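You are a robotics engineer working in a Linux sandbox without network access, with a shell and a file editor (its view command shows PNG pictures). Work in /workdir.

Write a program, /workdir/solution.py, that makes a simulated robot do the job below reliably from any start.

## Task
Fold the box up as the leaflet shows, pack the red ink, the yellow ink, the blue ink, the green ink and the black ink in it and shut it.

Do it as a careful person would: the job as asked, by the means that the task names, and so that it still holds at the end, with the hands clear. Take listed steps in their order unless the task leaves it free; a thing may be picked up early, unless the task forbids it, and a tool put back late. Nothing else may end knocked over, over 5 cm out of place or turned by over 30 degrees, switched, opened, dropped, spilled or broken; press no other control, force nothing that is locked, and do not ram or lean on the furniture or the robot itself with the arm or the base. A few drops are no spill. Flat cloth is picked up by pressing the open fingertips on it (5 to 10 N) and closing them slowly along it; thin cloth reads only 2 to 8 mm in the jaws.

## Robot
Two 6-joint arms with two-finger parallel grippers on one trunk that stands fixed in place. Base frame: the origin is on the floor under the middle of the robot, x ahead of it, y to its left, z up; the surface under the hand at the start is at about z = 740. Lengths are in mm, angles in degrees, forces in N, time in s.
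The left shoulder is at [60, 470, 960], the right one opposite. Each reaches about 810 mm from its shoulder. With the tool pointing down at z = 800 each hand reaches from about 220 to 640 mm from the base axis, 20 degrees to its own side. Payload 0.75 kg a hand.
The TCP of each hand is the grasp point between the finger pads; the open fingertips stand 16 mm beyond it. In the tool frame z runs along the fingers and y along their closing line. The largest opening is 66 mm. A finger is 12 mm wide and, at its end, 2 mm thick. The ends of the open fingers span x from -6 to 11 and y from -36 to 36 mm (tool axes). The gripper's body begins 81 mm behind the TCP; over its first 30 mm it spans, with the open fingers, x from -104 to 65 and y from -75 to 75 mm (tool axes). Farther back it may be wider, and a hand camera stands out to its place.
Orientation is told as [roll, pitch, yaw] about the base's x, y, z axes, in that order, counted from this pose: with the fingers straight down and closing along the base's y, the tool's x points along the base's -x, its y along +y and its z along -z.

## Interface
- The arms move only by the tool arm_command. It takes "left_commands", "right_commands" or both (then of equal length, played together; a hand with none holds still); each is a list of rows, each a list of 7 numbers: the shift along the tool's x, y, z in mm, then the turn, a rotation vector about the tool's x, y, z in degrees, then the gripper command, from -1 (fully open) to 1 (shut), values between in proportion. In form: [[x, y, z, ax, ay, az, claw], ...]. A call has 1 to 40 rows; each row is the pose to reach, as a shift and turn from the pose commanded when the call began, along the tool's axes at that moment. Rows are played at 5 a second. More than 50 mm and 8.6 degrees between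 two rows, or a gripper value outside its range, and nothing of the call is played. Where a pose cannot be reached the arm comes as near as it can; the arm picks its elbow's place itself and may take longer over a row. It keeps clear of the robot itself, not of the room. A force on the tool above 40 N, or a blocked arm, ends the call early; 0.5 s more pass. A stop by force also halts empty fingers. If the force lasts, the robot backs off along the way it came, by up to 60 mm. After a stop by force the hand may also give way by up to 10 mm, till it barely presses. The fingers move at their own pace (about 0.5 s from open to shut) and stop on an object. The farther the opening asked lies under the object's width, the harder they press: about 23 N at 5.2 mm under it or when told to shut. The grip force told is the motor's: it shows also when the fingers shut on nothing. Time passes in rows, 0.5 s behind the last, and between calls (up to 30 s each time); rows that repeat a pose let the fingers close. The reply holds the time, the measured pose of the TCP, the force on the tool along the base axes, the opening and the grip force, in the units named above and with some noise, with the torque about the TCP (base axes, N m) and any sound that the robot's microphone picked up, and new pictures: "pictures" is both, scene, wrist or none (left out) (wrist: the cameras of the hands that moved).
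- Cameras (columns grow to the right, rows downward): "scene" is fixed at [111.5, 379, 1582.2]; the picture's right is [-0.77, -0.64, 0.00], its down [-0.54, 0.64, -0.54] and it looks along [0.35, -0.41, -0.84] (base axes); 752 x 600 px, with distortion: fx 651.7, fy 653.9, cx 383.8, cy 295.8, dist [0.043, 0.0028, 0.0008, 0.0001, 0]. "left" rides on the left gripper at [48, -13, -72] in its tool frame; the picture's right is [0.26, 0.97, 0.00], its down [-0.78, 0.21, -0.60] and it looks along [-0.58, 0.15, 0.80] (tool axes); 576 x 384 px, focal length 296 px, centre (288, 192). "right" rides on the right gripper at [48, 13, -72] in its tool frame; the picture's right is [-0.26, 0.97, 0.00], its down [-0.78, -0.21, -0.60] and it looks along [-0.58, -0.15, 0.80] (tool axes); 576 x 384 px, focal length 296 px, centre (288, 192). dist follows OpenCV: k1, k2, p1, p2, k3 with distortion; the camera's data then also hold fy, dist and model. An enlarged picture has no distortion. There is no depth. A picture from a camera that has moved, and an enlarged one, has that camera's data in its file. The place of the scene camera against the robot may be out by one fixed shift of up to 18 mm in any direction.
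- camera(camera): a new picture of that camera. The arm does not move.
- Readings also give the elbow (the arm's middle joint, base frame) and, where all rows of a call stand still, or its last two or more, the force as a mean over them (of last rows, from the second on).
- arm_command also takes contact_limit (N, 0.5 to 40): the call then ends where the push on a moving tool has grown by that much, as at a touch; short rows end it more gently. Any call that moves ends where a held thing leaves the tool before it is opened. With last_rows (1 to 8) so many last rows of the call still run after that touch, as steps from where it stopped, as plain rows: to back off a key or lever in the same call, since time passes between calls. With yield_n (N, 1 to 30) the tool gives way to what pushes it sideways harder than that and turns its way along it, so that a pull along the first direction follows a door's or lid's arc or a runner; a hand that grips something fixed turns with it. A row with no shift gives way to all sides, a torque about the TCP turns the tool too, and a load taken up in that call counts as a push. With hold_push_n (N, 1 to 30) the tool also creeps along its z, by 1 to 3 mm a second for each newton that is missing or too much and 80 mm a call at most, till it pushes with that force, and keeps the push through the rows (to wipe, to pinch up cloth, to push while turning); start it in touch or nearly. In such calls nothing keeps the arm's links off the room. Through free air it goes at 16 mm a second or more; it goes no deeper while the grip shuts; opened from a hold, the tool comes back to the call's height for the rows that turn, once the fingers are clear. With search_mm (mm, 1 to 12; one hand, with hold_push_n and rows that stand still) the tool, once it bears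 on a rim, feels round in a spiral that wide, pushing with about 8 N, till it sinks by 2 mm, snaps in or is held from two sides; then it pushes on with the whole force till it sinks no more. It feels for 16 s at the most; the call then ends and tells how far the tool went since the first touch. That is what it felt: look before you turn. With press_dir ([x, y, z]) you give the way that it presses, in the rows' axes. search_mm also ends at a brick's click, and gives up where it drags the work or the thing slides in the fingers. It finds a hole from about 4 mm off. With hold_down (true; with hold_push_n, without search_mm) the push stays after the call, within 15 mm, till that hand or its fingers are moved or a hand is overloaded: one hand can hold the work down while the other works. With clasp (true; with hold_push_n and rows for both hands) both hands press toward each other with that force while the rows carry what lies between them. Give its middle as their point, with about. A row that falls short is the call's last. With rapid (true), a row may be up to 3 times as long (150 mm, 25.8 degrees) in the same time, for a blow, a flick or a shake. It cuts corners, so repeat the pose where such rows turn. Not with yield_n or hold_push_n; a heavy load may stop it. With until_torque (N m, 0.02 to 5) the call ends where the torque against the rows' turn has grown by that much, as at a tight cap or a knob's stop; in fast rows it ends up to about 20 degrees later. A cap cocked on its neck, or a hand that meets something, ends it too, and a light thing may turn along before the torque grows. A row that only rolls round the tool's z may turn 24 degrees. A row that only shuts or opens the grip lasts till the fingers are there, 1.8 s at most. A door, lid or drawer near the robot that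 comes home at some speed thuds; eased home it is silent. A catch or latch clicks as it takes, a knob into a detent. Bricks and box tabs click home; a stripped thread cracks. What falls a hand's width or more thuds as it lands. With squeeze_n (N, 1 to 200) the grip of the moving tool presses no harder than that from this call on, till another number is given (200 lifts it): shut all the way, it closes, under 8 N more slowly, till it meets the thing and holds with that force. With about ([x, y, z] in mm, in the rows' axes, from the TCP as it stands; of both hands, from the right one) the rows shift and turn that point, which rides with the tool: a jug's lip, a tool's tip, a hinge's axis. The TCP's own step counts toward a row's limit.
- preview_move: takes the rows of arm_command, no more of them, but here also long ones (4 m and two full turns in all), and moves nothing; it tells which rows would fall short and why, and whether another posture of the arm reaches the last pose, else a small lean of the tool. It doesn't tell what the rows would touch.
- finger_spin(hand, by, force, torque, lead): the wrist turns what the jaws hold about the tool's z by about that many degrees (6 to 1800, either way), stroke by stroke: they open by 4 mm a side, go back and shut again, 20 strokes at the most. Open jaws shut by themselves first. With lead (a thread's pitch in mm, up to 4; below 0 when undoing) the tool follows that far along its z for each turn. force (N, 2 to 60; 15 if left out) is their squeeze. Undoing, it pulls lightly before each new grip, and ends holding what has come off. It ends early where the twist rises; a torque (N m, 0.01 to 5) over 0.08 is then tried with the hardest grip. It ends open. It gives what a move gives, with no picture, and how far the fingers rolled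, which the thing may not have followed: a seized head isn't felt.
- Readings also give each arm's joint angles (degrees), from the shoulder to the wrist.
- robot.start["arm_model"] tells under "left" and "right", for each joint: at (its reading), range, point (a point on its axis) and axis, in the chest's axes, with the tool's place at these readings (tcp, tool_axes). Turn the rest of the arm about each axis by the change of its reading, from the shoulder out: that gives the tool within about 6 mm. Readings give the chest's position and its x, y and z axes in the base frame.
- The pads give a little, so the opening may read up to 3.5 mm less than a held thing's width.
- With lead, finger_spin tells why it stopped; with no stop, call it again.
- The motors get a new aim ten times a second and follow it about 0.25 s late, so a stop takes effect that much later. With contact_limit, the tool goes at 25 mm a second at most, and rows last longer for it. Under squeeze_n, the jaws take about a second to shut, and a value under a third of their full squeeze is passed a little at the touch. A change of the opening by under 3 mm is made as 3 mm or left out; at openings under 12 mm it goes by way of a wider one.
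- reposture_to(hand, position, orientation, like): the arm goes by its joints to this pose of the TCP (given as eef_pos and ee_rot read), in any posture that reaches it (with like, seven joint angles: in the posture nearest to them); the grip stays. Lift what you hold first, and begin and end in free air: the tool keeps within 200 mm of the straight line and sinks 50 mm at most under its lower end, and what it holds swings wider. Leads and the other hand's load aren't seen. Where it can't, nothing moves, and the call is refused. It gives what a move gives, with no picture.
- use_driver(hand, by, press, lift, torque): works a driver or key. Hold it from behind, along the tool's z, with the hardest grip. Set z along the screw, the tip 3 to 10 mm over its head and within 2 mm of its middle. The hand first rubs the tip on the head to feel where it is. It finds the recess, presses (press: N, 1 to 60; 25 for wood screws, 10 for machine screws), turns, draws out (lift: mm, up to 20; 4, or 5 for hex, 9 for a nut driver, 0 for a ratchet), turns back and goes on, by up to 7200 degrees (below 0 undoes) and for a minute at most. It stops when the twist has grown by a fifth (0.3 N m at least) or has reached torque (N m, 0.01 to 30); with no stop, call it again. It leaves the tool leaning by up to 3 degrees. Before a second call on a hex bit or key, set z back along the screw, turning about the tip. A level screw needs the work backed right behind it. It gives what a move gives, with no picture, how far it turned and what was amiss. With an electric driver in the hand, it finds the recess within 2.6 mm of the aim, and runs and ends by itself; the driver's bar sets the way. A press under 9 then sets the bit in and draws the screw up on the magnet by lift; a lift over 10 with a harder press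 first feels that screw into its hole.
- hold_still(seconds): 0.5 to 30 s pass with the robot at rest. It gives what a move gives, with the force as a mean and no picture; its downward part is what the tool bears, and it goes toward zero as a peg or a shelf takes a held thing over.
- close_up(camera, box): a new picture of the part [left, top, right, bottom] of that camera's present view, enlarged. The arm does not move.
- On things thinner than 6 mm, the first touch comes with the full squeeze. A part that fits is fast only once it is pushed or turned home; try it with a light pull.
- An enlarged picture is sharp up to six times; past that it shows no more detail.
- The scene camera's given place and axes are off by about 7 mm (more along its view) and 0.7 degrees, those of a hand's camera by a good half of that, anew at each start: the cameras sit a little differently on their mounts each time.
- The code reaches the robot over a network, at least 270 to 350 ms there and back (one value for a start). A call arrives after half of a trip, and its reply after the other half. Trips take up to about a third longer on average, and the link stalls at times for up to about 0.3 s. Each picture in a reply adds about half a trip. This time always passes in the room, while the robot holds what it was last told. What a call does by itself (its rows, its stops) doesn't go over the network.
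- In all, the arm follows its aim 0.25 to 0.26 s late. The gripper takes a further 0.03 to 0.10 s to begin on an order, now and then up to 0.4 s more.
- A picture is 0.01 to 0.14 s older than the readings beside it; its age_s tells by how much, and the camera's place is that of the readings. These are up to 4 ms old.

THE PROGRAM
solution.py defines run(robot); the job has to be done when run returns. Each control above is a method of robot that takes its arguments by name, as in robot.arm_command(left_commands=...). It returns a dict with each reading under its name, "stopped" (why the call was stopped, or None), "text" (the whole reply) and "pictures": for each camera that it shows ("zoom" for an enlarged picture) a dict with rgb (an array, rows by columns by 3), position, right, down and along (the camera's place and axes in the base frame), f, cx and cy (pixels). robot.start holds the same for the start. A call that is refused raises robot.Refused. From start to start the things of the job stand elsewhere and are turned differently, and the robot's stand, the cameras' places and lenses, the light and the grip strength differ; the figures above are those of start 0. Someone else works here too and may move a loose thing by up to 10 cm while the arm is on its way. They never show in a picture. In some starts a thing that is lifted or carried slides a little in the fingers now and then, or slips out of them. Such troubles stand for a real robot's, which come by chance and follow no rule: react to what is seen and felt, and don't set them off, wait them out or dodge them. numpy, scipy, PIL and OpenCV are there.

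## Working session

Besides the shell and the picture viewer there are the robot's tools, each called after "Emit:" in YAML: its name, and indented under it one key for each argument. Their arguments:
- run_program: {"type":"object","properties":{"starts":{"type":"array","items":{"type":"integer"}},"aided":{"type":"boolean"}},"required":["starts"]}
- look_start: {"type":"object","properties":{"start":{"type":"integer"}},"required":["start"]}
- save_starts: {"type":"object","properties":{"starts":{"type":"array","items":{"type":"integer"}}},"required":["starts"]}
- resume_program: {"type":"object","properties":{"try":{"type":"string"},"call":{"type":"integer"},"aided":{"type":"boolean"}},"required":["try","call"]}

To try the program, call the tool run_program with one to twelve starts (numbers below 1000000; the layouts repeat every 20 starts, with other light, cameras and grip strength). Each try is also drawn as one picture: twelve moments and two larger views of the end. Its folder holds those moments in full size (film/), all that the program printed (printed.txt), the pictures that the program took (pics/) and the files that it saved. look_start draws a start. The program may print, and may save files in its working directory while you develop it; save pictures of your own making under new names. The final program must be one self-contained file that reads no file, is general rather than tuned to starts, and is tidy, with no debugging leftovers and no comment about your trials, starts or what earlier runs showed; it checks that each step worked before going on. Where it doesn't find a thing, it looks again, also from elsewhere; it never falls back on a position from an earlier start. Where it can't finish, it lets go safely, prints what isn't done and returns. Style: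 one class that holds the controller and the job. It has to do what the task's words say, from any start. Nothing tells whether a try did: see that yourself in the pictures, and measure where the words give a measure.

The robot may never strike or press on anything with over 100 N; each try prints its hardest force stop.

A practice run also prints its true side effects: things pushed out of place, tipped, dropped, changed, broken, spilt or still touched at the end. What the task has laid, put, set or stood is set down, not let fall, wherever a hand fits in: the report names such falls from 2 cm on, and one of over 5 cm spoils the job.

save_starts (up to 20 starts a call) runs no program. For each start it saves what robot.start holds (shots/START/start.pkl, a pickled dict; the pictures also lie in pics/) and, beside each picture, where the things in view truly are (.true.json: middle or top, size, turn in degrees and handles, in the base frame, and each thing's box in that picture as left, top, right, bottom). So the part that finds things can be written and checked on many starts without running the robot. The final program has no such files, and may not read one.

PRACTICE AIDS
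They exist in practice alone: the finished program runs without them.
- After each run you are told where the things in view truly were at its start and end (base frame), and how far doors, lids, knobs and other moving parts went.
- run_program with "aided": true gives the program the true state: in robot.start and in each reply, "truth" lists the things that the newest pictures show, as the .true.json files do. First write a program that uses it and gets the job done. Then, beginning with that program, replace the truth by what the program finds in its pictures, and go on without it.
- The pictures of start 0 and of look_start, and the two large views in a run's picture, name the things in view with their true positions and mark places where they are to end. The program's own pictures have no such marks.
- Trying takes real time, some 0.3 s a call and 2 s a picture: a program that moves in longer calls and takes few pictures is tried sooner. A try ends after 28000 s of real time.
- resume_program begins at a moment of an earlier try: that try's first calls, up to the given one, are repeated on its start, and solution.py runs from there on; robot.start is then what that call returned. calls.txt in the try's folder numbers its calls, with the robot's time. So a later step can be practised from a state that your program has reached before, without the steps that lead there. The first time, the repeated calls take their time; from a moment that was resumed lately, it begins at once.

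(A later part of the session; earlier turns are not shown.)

```bash
cd /workdir/dev; cat parts/50_hold* parts/60_fold*
```

```text
    # ---------------------------------------------------------------- holding and sliding the box

    def at(self, local, opening=None, force=(0.0, 0.0, 0.0)):
        """A waypoint from a pose and a force in the box's frame."""
        return Waypoint(self.box @ local, opening, self.box[:3, :3] @ force)

    def station(self, name):
        return pose(turn(2, 180), [*STATIONS[name], self.table])

    def obstacles(self, skip=None, panels=True):
        """A search tree over the robot's stand, the leaflet, the pots and the box's standing panels."""
        leaning = shift(*self.leaflet, self.table) @ pose(turn(1, LEAFLET_LEAN))
        parts = [block((100, -500, 800), (182, 400, 835), 14), apply(leaning, block((-4, -520, 0), (-4, 8, 330), 10))]
        for name, panel in panel_poses(self.angles).items() if panels else ():
            cells = np.argwhere(PANEL_MAP[::3, ::3] == list(PANELS).index(name))[:, ::-1] * 3 - MAP_CENTRE
            points = apply(panel, np.c_[cells, np.full(len(cells), CARD / 2)])
            parts.append(apply(self.box, points[points[:, 2] > 6]))
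        ring = np.array([heading(a, 0) * r + z * UP for a in range(0, 360, 12) for r, z in ((POT_RADIUS, 10), (POT_RADIUS, POT_HEIGHT), (12, POT_HEIGHT))])
        parts += [spot + ring for colour, spot in self.inks.items() if colour != skip]
        return cKDTree(np.vstack(parts))

    def meets_leaflet(self, hand_pose, shape):
        x, y, z = (apply(hand_pose, shape) - [*self.leaflet, self.table]).T
        return np.any((y < 2.0) & (x > z * np.tan(np.radians(LEAFLET_LEAN)) - 2.0))

    def hold(self, hand, spot, attitude, force, opening=0.0):
        """Presses the fingertips on a flat part of the box. Set apart, they also keep it from turning."""
        touch = shift(*spot, CARD + 2) @ attitude
        if self.holding[hand] != spot:
            self.travel(hand, self.box @ shift(z=70) @ touch, opening)
            self.check_box()
            self.holding[hand] = spot
            self.move(hand, self.at(shift(z=20) @ touch), step=16)
            self.move(hand, self.at(touch), self.at(touch, force=(0, 0, force[2])), step=8)
        self.lean_on(hand, force)

    def lean_on(self, hand, force):
        self.move(hand, Waypoint(self.target(hand), None, self.box[:3, :3] @ force))

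    def let_go(self, hand):
        """Lifts a hand straight up off the box, if it holds it."""
        if self.holding[hand] == "wall":
            self.move(hand, self.target(hand))
            self.grip(hand, max(26.0, self.reading[hand + "_opening"] + 14), 4)
        if self.holding[hand]:
            self.move(hand, self.target(hand), self.rise(hand, 20), step=10)
            self.move(hand, self.rise(hand, 60), self.rise(hand, 120))
        self.holding[hand] = None

    def stand_by(self):
        self.travel("right", self.within_reach("right", self.box @ shift(40, 140, 150) @ facing(270, 65, 0)), FULL_OPEN, 130)

    def slide(self, hands, goal, force=12.0):
        """Drags the box to a pose with the hands that hold it down."""
        spots = {h: apply(inverse(self.box), self.where(h)[:3, 3]) for h in hands}
        turned = {h: (goal @ inverse(self.box) if self.opening[h] else np.eye(4)) @ self.target(h) for h in hands}
        lag = {h: np.zeros(3) for h in hands}
        for _ in range(3):
            plans = {}
            for hand in hands:
                here = self.target(hand)
                end = np.r_[(apply(goal, spots[hand]) + lag[hand])[:2], here[2, 3]]
                pull = 5.0 * unit(end - here[:3, 3] + 1e-6)
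                plans[hand] = [Waypoint(here, None, -force * UP)]
                plans[hand] += [Waypoint(blend(here, pose(turned[hand][:3, :3], end), s), None, pull - force * UP) for s in np.linspace(0.1, 1, 10)]
                plans[hand].append(Waypoint(plans[hand][-1].pose, None, -force * UP))
            self.play({h: self.plan(h, plans[h], 40.0) for h in hands})
            short = {h: (apply(goal, spots[h]) - self.where(h)[:3, 3]) * [1, 1, 0] for h in hands}
            if max(np.linalg.norm(v) for v in short.values()) < 4.0:
                break
            lag = {h: np.clip(lag[h] + short[h], -12, 12) for h in hands}
        self.place_box(shift(*-np.mean(list(short.values()), 0)) @ goal)

    def dragging_attitude(self, hand, spot, goal):
        """The steepest roomy attitude, in the box's frame, at which a hand can hold a spot all the way to a goal; or None."""
        tree, shape, options = self.obstacles(panels=False), hand_shape(0.0), []
        inward = -np.sign(self.shoulder[hand][1])
        for azimuth, dip in product(range(100, 20, -15), (60, 54, 48, 42, 36)):
            attitude = facing(inward * azimuth, dip)
            poses = [shift(*apply(blend(self.box, goal, s), [*spot, CARD])) @ attitude for s in (0.0, 0.5, 1.0)]
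            if all(self.at_ease(hand, p) and self.at_ease(hand, shift(z=70) @ p) for p in poses):
                room = min(clearance(tree, p, shape, 20.0) for p in poses)
                options.append((room + 0.2 * dip + 0.03 * azimuth, pose(self.box[:3, :3].T) @ attitude))
        return max(options, key=lambda option: option[0])[1] if options else None

    def drag(self, station, choices):
        """Drags the box toward a station as far as it goes at once, by the first choice of spots that the hands reach."""
        for spots, share in product(choices, (1.0, 0.5)):
            goal = blend(self.box, station, share)
            if len(spots) == 1:
                goal[:3, :3] = self.box[:3, :3]
            attitudes = {hand: self.dragging_attitude(hand, spot, goal) for hand, spot in spots.items()}
            if all(attitude is not None for attitude in attitudes.values()):
                break
        else:
            raise OutOfReach("no hand reaches the box")
        for hand, spot in spots.items():
            self.hold(hand, spot, attitudes[hand], (0, 0, -11))
            too_deep = np.clip((self.where(hand) - self.target(hand))[2, 3] - 1.0, 0.0, 4.0)
            self.move(hand, Waypoint(shift(z=too_deep) @ self.target(hand), None, self.force[hand]))
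        self.slide(list(spots), goal, 14.0)
        self.let_go("right")
        self.let_go("left")
        self.find_box()

    def lies_at(self, name, slack=14.0):
        way = inverse(self.box) @ self.station(name)
        return np.linalg.norm(way[:2, 3]) < slack and abs(yaw_of(way)) < slack / 3.0

    def bring(self, name):
        """Drags the box with both hands to a station, with its front to the left."""
        for _ in range(4):
            if self.lies_at(name):
                return
            self.stand_by()
            self.let_go("left")
            self.drag(self.station(name), ({"left": (0, -140), "right": (0, 130)}, {"right": (0, 20)}, {"left": (0, -50)}))
        if not self.lies_at(name, 25.0):
            raise GiveUp("the box does not slide to its place")

    # ---------------------------------------------------------------- folding the tray

    def scoop(self, hand, name, station, width, attitude, top, prying, setting, sway=0.0):
        """Pries a flat panel off the table with one finger, bends it past its place and lets the crease set.

        `prying` tells how far the panel is lifted by its edge before the finger goes under it, and the push on that edge."""
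        _, origin, way, _ = PANELS[name]
        frame = pose(np.column_stack([[*way, 0], np.cross(UP, [*way, 0]), UP]), [*np.where(np.abs(way) > 0, origin, station), 0])
        lever, radius, (pry, push) = 2.0 + 150.0 / width, width - 15, prying

        def point(x, z, push=0.0, lift=0.0):
            leaning = turn(frame[:3, 1], sway * ramp(z, 60.0, 85.0))
            return self.at(pose(leaning, apply(frame, [x, 0, z])) @ attitude, FULL_OPEN, frame[:3, :3] @ [-push, 0, lift])

        def arc(distance, angle, inward=0.0, onward=0.0):
            c, s = np.cos(np.radians(angle)), np.sin(np.radians(angle))
            return point(distance * c, low + distance * s, inward * c + onward * s, onward * c - inward * s)

        self.travel(hand, point(width + 14, 50).pose, FULL_OPEN)
        self.check_box()
        self.move(hand, point(width + 9, 8), point(width + 9, 0, lift=-2), step=9)
        low = (inverse(self.box) @ self.where(hand) @ inverse(attitude))[2, 3]
        self.trace(hand, "down", frame, attitude)
        if self.angles.get(name, 0.0) < 12:
            self.move(hand, point(width + 9, low, 2, -3), point(width - 1, low, 4, -3), point(width - 1, low, push, -3), step=3)
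            self.trace(hand, "in", frame, attitude)
            self.move(hand, *[arc(width - 1, a, push, min(lever, 0.5 * a)) for a in np.linspace(0, pry, int(pry / 2.2))], step=6)
            self.trace(hand, "pried", frame, attitude)
            self.wait(1.5)
            self.move(hand, arc(width, pry - 2), arc(width + 10, pry - 6), point(width + 8, 8), point(width + 8, low + 1), step=9)
            self.trace(hand, "popped", frame, attitude)
        self.move(hand, point(width - 4, low + 1, 1), point(width - 5, low + 1, 4), step=5)
        self.trace(hand, "under", frame, attitude)
        self.move(hand, *[arc(np.interp(a, [0, 50], [width - 6, radius]), a, np.interp(a, [30, 70, 105, 130], [5, 0, 0, 4]),
                              lever * np.interp(a, [70, 130], [1, 1.6])) for a in np.linspace(7, top, int(top / 7))], step=12)
        self.trace(hand, "top", frame, attitude)
        self.wait(setting)
        self.move(hand, *[arc(radius, a) for a in np.linspace(top, 90, 5)], point(0.8 * radius, radius + 4), point(0.9 * radius, radius + 37), step=14)
        self.move(hand, self.rise(hand, 130))

    def fold_side(self, side):
        """Stands a side up with the right hand while the left holds the floor down."""
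        name, spot = SIDES[side] + " side", (-4, -52)
        self.stand_by()
        if self.holding["left"] == spot and not self.lies_at(name, 8.0):
            self.slide(["left"], self.station(name), 13.0)
            self.find_box()
        self.bring(name)
        if not self.holding["left"]:
            self.stand_by()
        self.hold("left", spot, facing(108, 50), (7 * side, 0, -22), 48.0)
        if side < 0:
            self.scoop("right", name, 30, 48.3, scooping((-1, 0), 15), 148, (26, 13), 15)
        else:
            self.scoop("right", name, 42, 48.3, scooping((1, 0), 14, 3, 15), 142, (26, 13), 15)
        self.find_box(name)

    def hold_for_ears(self, side):
        spot = (-30, -160) if side > 0 else (45, -160)
        self.bring("near side" if side > 0 else "far ears")
        if self.holding["left"] != spot:
            self.stand_by()
        self.hold("left", spot, facing(80, 50, -90), (0, 0, -16))

    def fold_ear(self, side, end):
        """Sweeps an ear round into the box with a fingertip of the right hand, low down, and lets the crease set."""
        wall, ear = SIDES[side] + " side", f"{SIDES[side]} {ENDS[end]} ear"
        finger, opening, top = 1 if side < 0 < end else -1, 34.0, 140.0

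        def point(angle, push=0.0, gap=0.0, lift=0.0):
            panel = panel_poses({wall: np.interp(angle, [0, 70], [min(self.angles[wall], 82), 76]), ear: angle})[ear]
            facing_panel = panel_poses({wall: 80.0, ear: np.clip(angle, 15, 125)})[ear]
            attitude = pose(facing_panel[:3, :3]) @ aim([0, 0, 0], [-side, 0, 0.1], [0, 0, finger]) @ shift(y=finger * opening / 2)
            touch = self.at(shift(*apply(panel, [side * (104.0 + lift), end * 112.0, -gap - 1.0])) @ attitude, opening, push * panel[:3, 2])
            return touch._replace(pose=self.within_reach("right", touch.pose)) if lift else touch

        self.hold_for_ears(side)
        self.travel("right", point(0, gap=20, lift=60).pose, opening, 110)
        self.check_box()
        self.move("right", point(0, gap=20, lift=50), point(0, gap=18, lift=5), point(0, gap=2), *[point(a, 3) for a in np.linspace(10, 40, 4)], step=10)
        self.move("right", *[point(a, 3) for a in np.linspace(50, top, 10)], step=12)
        self.trace("right", "ear")
        self.wait(SETTING_TIME)
        self.move("right", *[point(a) for a in np.linspace(top - 15, 85, 4)], point(85, gap=14), point(85, gap=14, lift=60), step=16)
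        self.move("right", self.rise("right", 130))
        self.find_box(ear, wall)

    def nudge_side(self, side):
        """Pushes a side upright, so that it comes to rest as high as its crease lets it."""
        attitude = scooping((side, 0), 12)
        self.hold_for_ears(side)
        self.travel("right", self.box @ shift(side * 128, 0, 36) @ attitude, FULL_OPEN)
        self.move("right", self.at(shift(side * 91, 0, 36) @ attitude, None, (-3 * side, 0, 0)), step=8)
        self.trace("right", "nudged")
        self.wait(2)
        self.move("right", self.at(shift(side * 115, 0, 36) @ attitude), self.rise("right", 120), step=12)
        self.find_box(SIDES[side] + " side")

    def wait_in_front(self):
        self.travel("left", self.box @ shift(0, -200, 150) @ facing(90, 60), FULL_OPEN)

    def hold_for_front(self, station):
        """Holds the floor down with the right hand, at a station."""
        if self.holding["right"] != (0, 20):
            self.wait_in_front()
        self.hold("right", (0, 20), facing(270, 48, 90), (0, 0, -12))
        if not self.lies_at(station, 20.0):
            self.slide(["right"], self.station(station))

    def raise_front(self):
        """Scoops the front wall up with the left hand."""
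        if self.angles.get("front wall", 0.0) < 5:
            self.bring("front wall")
        self.hold_for_front("front wall")
        self.lean_on("right", (0, -4, -18))
        self.scoop("left", "front wall", 0, 101.7, scooping((0, -1), 17), 88, (34, 8), SETTING_TIME, 18)
        self.angles.update({name: max(self.angles.get(name, 0.0), bend) for name, bend in (("wall top", 9.0), ("inner wall", 5.0))})
        self.find_box("front wall")

    def straddle(self, y, z, opening, lean=0.0, force=(0.0, 0.0, 0.0)):
        """A waypoint for the left hand astride the front wall, from the place of its inner fingertip."""
        return self.at(shift(48, y, z) @ scooping((0, -1), lean, opening=opening) @ shift(y=opening), opening, force)

    def jaws(self, wall, top, inner, lean, opening, push=0.0, gap=0.0, along=30.0):
        """A waypoint with the left hand's inner fingertip on the inner wall, for the three creases' angles."""
        panel = panel_poses(dict(zip(ROLL, (wall, top, inner))))["inner wall"]
        return self.straddle(*apply(panel, [0, -127.0 - along, -gap])[1:], opening, lean, push * panel[:3, 2])

    def meet_inner_wall(self, lean, opening):
        """Brings the left hand's inner fingertip up to the inner wall, as that stands now."""
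        near = lambda: self.jaws(*[self.angles.get(name, 0.0) for name in ROLL], lean, opening, 0, 8, 28)
        self.travel("left", shift(y=30) @ near().pose, opening, 140)
        self.check_box()
        self.move("left", near(), step=8)

    def crease_wall_top(self):
        """Bends the front wall at its top. One finger of the right hand holds the floor down, and the other backs the wall."""
        if not self.lies_at("roll", 20.0):
            self.hold_for_front("roll")
        self.wait_in_front()
        self.hold("right", (0, -65), facing(270, 38, 90) @ shift(y=18), (0, -3, -6), 36.0)
        self.meet_inner_wall(42, 16)
        self.move("left", *[self.jaws(*w) for w in BENDING if w[1] > self.angles.get("wall top", 0.0)], step=6)
        self.trace("left", "bent")
        self.wait(SETTING_TIME)
        self.move("left", self.jaws(55, 30, 5, 34, 16, 0, 4, 22), self.jaws(44, 25, 5, 34, 16, 0, 20), self.rise("left", 130), step=10)
        self.angles.update({"wall top": 32.0, "inner wall": 4.0})
        self.find_box("wall top")
        # A flat fingertip digs into the card and would lift the box; shut and steep, it comes free.
        self.move("right", self.target("right"), self.at(shift(0, -65, 5) @ facing(270, 72, 90), 0.0), step=8)
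        self.wait(1)

    def roll_front(self):
        """Rolls the front wall over the ears between the left hand's fingers and wipes it down till its tabs click."""
        self.hold_for_front("roll")
        self.lean_on("right", (0, -4, -18))
        way = [w for w in ROLLING if sum(w[:3]) > sum(self.angles.get(name, 0.0) for name in ROLL) + 8 or w[0] > 82]
        self.meet_inner_wall(*way[0][3:5])
        self.move("left", *[self.jaws(*w) for w in way], step=6)
        self.trace("left", "rolled")
        attitude, self.holding["right"] = facing(275, 48, 90), (0, 62)
        self.move("right", self.target("right"), *[self.at(shift(0, y, z) @ attitude) for y, z in ((40, 15), (62, 12), (62, 5))],
                  self.at(shift(0, 62, 5) @ attitude, None, (0, 0, -9)), step=10)
        self.wipe_tabs_home()
        self.let_go("left")
        self.let_go("right")
        self.find_box(*ROLL[:1 if self.clicks else 3])
        if self.angles["front wall"] < 80:
            self.clicks, self.set_creases = 0, set()

    def wipe_tabs_home(self):
        """Pinches the rolled wall and wipes its inner side down, harder each time, till both tabs have clicked."""
        self.holding["left"], grasp = "wall", [self.straddle(*w) for w in PINCHING]
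        for _ in range(4):
            with suppress(Stopped):
                self.move("left", *grasp, step=5)
                self.lean_on("right", (0, 0, -3))
                self.wait(1)
                self.trace("left", "pinched")
                if self.reading["left_opening"] > 18:
                    return
                for force in (10, 16, 22):
                    if self.clicks < 2:
                        self.move("left", self.straddle(-67, 5, 2, 0, (0, -5, -force)))
                        self.wait(1)
                        self.trace("left", f"wiped {force}")
            if self.clicks < 2:
                self.move("left", self.straddle(-67, 5, 2), self.straddle(-58, 7, 20), self.straddle(-58, 14, 20), step=5)
            if self.clicks >= 2:
                return
            grasp = [self.straddle(-66, 14, 2)]
```

```bash
cd /workdir/dev; cat parts/65_lid* parts/90_job* tail.py build.py
```

```text
    # ---------------------------------------------------------------- folding the lid

    def carry_box(self, goal, tilt=0.0):
        """The waypoint at which the left hand, pinching the front wall, has the box at this pose, tipped forward by `tilt`."""
        return Waypoint(goal @ hinge([0, -73, 0], 0, tilt) @ self.wall_grip, None, (0.0, 0.0, -5.0))

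    def hold_tray(self):
        """Pinches the front wall with the left hand and draws the box to the station for the lid."""
        if self.holding["left"] != "wall":
            if self.angles.get("back wall", 0.0) < 15:
                self.stand_by()
            if not self.at_ease("left", self.straddle(-57, 10, 24).pose) and not self.lies_at("lid", 35.0) and len(self.packed) < len(INKS):
                self.drag(self.station("lid"), [{"right": (0, 20)}])
            self.travel("left", self.raised("left", self.straddle(-57, 10, 24).pose, 75), 24)
            self.check_box()
            self.move("left", self.straddle(-57, 58, 24), self.straddle(-57, 10, 24), step=10)
            self.holding["left"] = "wall"
            self.move("left", *[self.straddle(-67.5, 10, 0)] * 3, step=5)
            if not 4.0 < self.reading["left_opening"] < 15.0:
                raise GiveUp("the left hand has missed the front wall")
            self.find_box()
        self.wall_grip = inverse(self.box) @ self.target("left")
        if not self.lies_at("lid", 8.0):
            self.move("left", self.carry_box(self.station("lid")), step=8)
            self.place_box(self.station("lid"))
            self.find_box()
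            self.wall_grip = inverse(self.box) @ self.target("left")
        self.move("left", self.carry_box(self.box))

    def raise_lid(self):
        """Tips the tray so that the lid leaves the table, and sweeps the lid up from below."""
        def hook(angle, radius=200.0):
            c, s = np.cos(np.radians(angle)), np.sin(np.radians(angle))
            return self.at(shift(0, 71.5 + radius * c, radius * s) @ facing(270, np.interp(angle, [15, 100], [38, 72]), 0), 0.0)

        self.hold_tray()
        start = self.angles.get("back wall", 0.0)
        self.travel("right", self.box @ shift(0, 325, 40) @ facing(270, 38, 0), 0.0, 120 + 2 * start)
        if start < 15:
            self.move("left", self.carry_box(self.box, 19), step=6)
        self.move("right", self.at(shift(0, 310, 14) @ facing(270, 38, 0)), hook(4, 190), hook(12, 195), step=12)
        self.trace("right", "under")
        self.play({"left": self.plan("left", [self.carry_box(self.box)], 6), "right": self.plan("right", [hook(a) for a in (16, 20, 25)], 8)})
        radius = 200.0 if self.angles.get("flap", 0.0) < 20 else 165.0
        self.move("right", *[hook(a, radius) for a in np.linspace(32, 100, 11)])
        self.trace("right", "100")
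        self.wait(SETTING_TIME)
        self.move("right", *[hook(a, radius) for a in np.linspace(92, 45, 7)], hook(42, 260))
        self.angles.setdefault("lid", -1.0)
        self.find_box("back wall")

    def on_panel(self, name, angles, point, along, opening):
        """A waypoint with the fingers on either face of a panel, for the creases' angles."""
        panel = panel_poses({**self.angles, **angles})[name]
        return self.at(panel @ aim([*point, CARD / 2], [*along, 0], UP), opening)

    def pinch_panel(self, name, point):
        """Takes a panel of the raised lid between the right hand's fingers, coming from beyond the flap."""
        self.hold_tray()
        self.swing("right", point(self.angles.get(name, 0.0), 44, -80 if "wing" in name else -45).pose, 44)
        self.check_box()
        start = self.angles.get(name, 0.0)
        self.move("right", point(start, 44, -20), point(start, 44), step=14)
        self.grip("right", 0, 4)
        self.trace("right", "gripped")
        return start

    def fold_wing(self, side):
        """Pinches a wing of the raised lid and turns it about its crease."""
        name, top = SIDES[side] + " wing", 156.0

        def point(angle, opening, depth=19.0):
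            lean = np.radians(30.0 * angle / top)
            way = np.array([-side * np.sin(lean), -np.cos(lean)])
            wall = self.angles["back wall"] + (side < 0) * np.interp(angle, [85, top], [0, 18])
            return self.on_panel(name, {name: angle, "back wall": wall}, [side * 110, 220] + (depth - 19.0) * way, way, opening)

        start = self.pinch_panel(name, point)
        self.move("right", *[point(a, 0) for a in np.linspace(10, top, 15) if a > start])
        self.trace("right", "top")
        self.wait(SETTING_TIME + 5)
        self.move("right", *[point(a, 0) for a in np.linspace(top - 10, 90, 5)])
        self.move("right", point(90, 20), point(90, 20), point(90, 20, -80), step=16)
        self.angles[name] = 85.0
        self.find_box("back wall", name)

    def fold_flap(self):
        """Pinches the flap and turns it about its crease while the lid sinks back."""
        top = 125.0

        def point(angle, opening, depth=20.0, wall=None):
            if wall is None:
                wall = np.interp(angle, [self.angles.get("flap", 0.0), top], [self.angles["back wall"], 18.0])
            return self.on_panel("flap", {"flap": angle, "back wall": wall}, [0, 294 - depth], [0, -1], opening)

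        start = self.pinch_panel("flap", point)
        self.move("right", *[point(a, 0) for a in np.linspace(10, top, 13) if a > start])
        self.trace("right", "top")
        self.wait(SETTING_TIME + 5)
        self.move("right", *[point(a, 0, wall=w) for a, w in np.linspace((top - 10, 22), (72, 45), 5)])
        self.move("right", point(72, 24, wall=45), point(72, 24, wall=45), point(72, 24, -40, 45), step=16)
        self.angles["flap"] = 70.0
        self.find_box("back wall", "flap")

    # ---------------------------------------------------------------- the job

    def open_steps(self):
        """The steps that are still to do, in the leaflet's order: what each is, and the method and arguments that do it."""
        angle = lambda name: self.angles.get(name, 0.0)
        if not self.set_creases:
            if angle("front wall") < 10:
                yield from ((f"put the {colour} ink aside", self.put_aside, colour) for colour in INKS if self.in_the_way(colour))
                for side in (-1, 1):
                    wall = SIDES[side] + " side"
                    if angle(wall) < 60:
                        yield f"stand the {wall} up", self.fold_side, side
                    elif angle(wall) < 79.5 and not any("ear" in name for name in self.angles) and self.tries[f"fold the {wall} further"] < 2:
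                        yield f"fold the {wall} further", self.fold_side, side
                for side in (1, -1):
                    wall = SIDES[side] + " side"
                    yield from ((f"fold the {SIDES[side]} {ENDS[end]} ear in", self.fold_ear, side, end)
                                for end in (side, -side) if angle(f"{SIDES[side]} {ENDS[end]} ear") < 70)
                    if angle(wall) < 78 and self.tries[f"straighten the {wall}"] < 2:
                        yield f"straighten the {wall}", self.nudge_side, side
            if angle("front wall") < 33:
                yield "raise the front wall", self.raise_front
            if self.tries["crease the front wall's top"] < (3 if angle("wall top") + angle("inner wall") < 24 else 1):
                yield "crease the front wall's top", self.crease_wall_top
            yield "roll the front wall in till it clicks", self.roll_front
        if angle("lid") < 25:
            wings = [side for side in (1, -1) if angle(SIDES[side] + " wing") < 72]
            if angle("back wall") < (36 if wings else 20):
                yield "raise the back wall", self.raise_lid
            yield from ((f"fold the {SIDES[side]} wing in", self.fold_wing, side) for side in wings)
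            if angle("flap") < 55:
                yield "fold the flap", self.fold_flap
        yield from ((f"pack the {colour} ink", self.pack, colour) for colour in INKS if colour not in self.packed)
        if self.lid_slope() < 174:
            yield "shut the lid", self.shut

    def free_hands(self):
        """Opens both hands a little and lifts them off whatever they touch."""
        for hand in HANDS:
            for opening in (26.0, 45.0, FULL_OPEN):
                try:
                    self.move(hand, self.target(hand))
                    self.grip(hand, max(opening, self.opening[hand], self.reading[hand + "_opening"] + 8), 4)
                    self.move(hand, self.rise(hand, 150), step=12)
                    self.anchor(hand)
                    break
                except (GiveUp, self.robot.Refused):
                    continue
            self.holding[hand] = None

    def take_stock(self):
        """Finds the box, its creases and the pots again after a step went wrong."""
        self.free_hands()
        for hand in HANDS:
            self.park(hand)
        loose = [name for name in CREASES if name in self.angles and name not in self.set_creases]
        for hand, y in (("left", -170), ("right", 200)):
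            self.travel(hand, self.within_reach(hand, self.box @ shift(0, y, 245) @ facing(90 * np.sign(-y), 80)), FULL_OPEN)
        self.find_box(*loose)
        self.note_inks([self.hand_view("left"), self.scene_view()])

    def work(self):
        for hand in HANDS:
            self.anchor(hand)
            self.park(hand)
        self.calibrate()
        self.survey_inks()
        self.find_leaflet()
        self.log("leaflet", self.leaflet)
        self.carry_on()

    def carry_on(self):
        troubled = False
        while True:
            what, method, *arguments = ("find the box again", self.take_stock) if troubled else next(self.open_steps(), (None, None))
            if what is None:
                return
            self.tries[what] += 1
            if self.tries[what] > (25 if troubled else 6):
                raise GiveUp(f"could not {what}")
            self.begin(what)
            try:
                method(*arguments)
                troubled = False
            except (GiveUp, self.robot.Refused) as trouble:
                print(f"Trying to {what}: {trouble}")
                troubled = True

    def run(self):
        try:
            self.work()
        except (GiveUp, self.robot.Refused) as reason:
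            left = [step[0] for step in self.open_steps()] if len(self.inks) == len(INKS) else ["the whole job"]
            print(f"Stopped: {reason}. Not done: {'; '.join(left)}.")
        self.free_hands()
        for hand in HANDS:
            with suppress(GiveUp, self.robot.Refused):
                self.park(hand)


def run(robot):
    InkBoxPacker(robot).run()
"""build.py [final | dev | EXP.py [RUNDIR CKNAME]]"""
import sys,glob,pickle,os,re
os.chdir('/workdir/dev')
core=''.join(open(f).read() for f in sorted(glob.glob('parts/*.py')))
open('core.py','w').write(core)
if len(sys.argv)>1 and sys.argv[1]=='final':
    lines=[l for l in core.split('\n') if not re.match(r'\s*self\.(trace|log|log_box|begin|ck)\(',l)]
    open('../solution.py','w').write('\n'.join(lines)+open('tail.py').read())
elif len(sys.argv)>1:
    res=None
    if len(sys.argv)>2:
        r,st=(sys.argv[2].split('_')+['*'])[:2]
        d=sorted(glob.glob(f'/workdir/runs/{int(r):03d}_start{st}'))[0]; name=sys.argv[3]
        if os.path.exists(f'{d}/ck_{name}.pkl'): res=open(f'{d}/ck_{name}.pkl','rb').read()
        else:
            _,D,_=pickle.load(open(f'{d}/ck_end.pkl','rb')); L=pickle.load(open(d+'/log.pkl','rb'))[0]; n=int(name); T={}
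            for e in L:
                if e['n']<=n:
                    for t in e.get('truth') or []: T[t['name']]=dict(t,n=e['n'])
                    if 'left_eef_pos' in e: D['reading']={k:v for k,v in e.items() if k not in('pictures','truth','state')}
                    if 'state' in e: D.update(pickle.loads(e['state']))
            res=pickle.dumps((n,D,T))
        print('resume',os.path.basename(d),'call',pickle.loads(res)[0])
    open('../solution.py','w').write(core+open('harness.py').read()+f'\nRESUME={res!r}\n'+('' if sys.argv[1]=='dev' else open(sys.argv[1]).read()))
```

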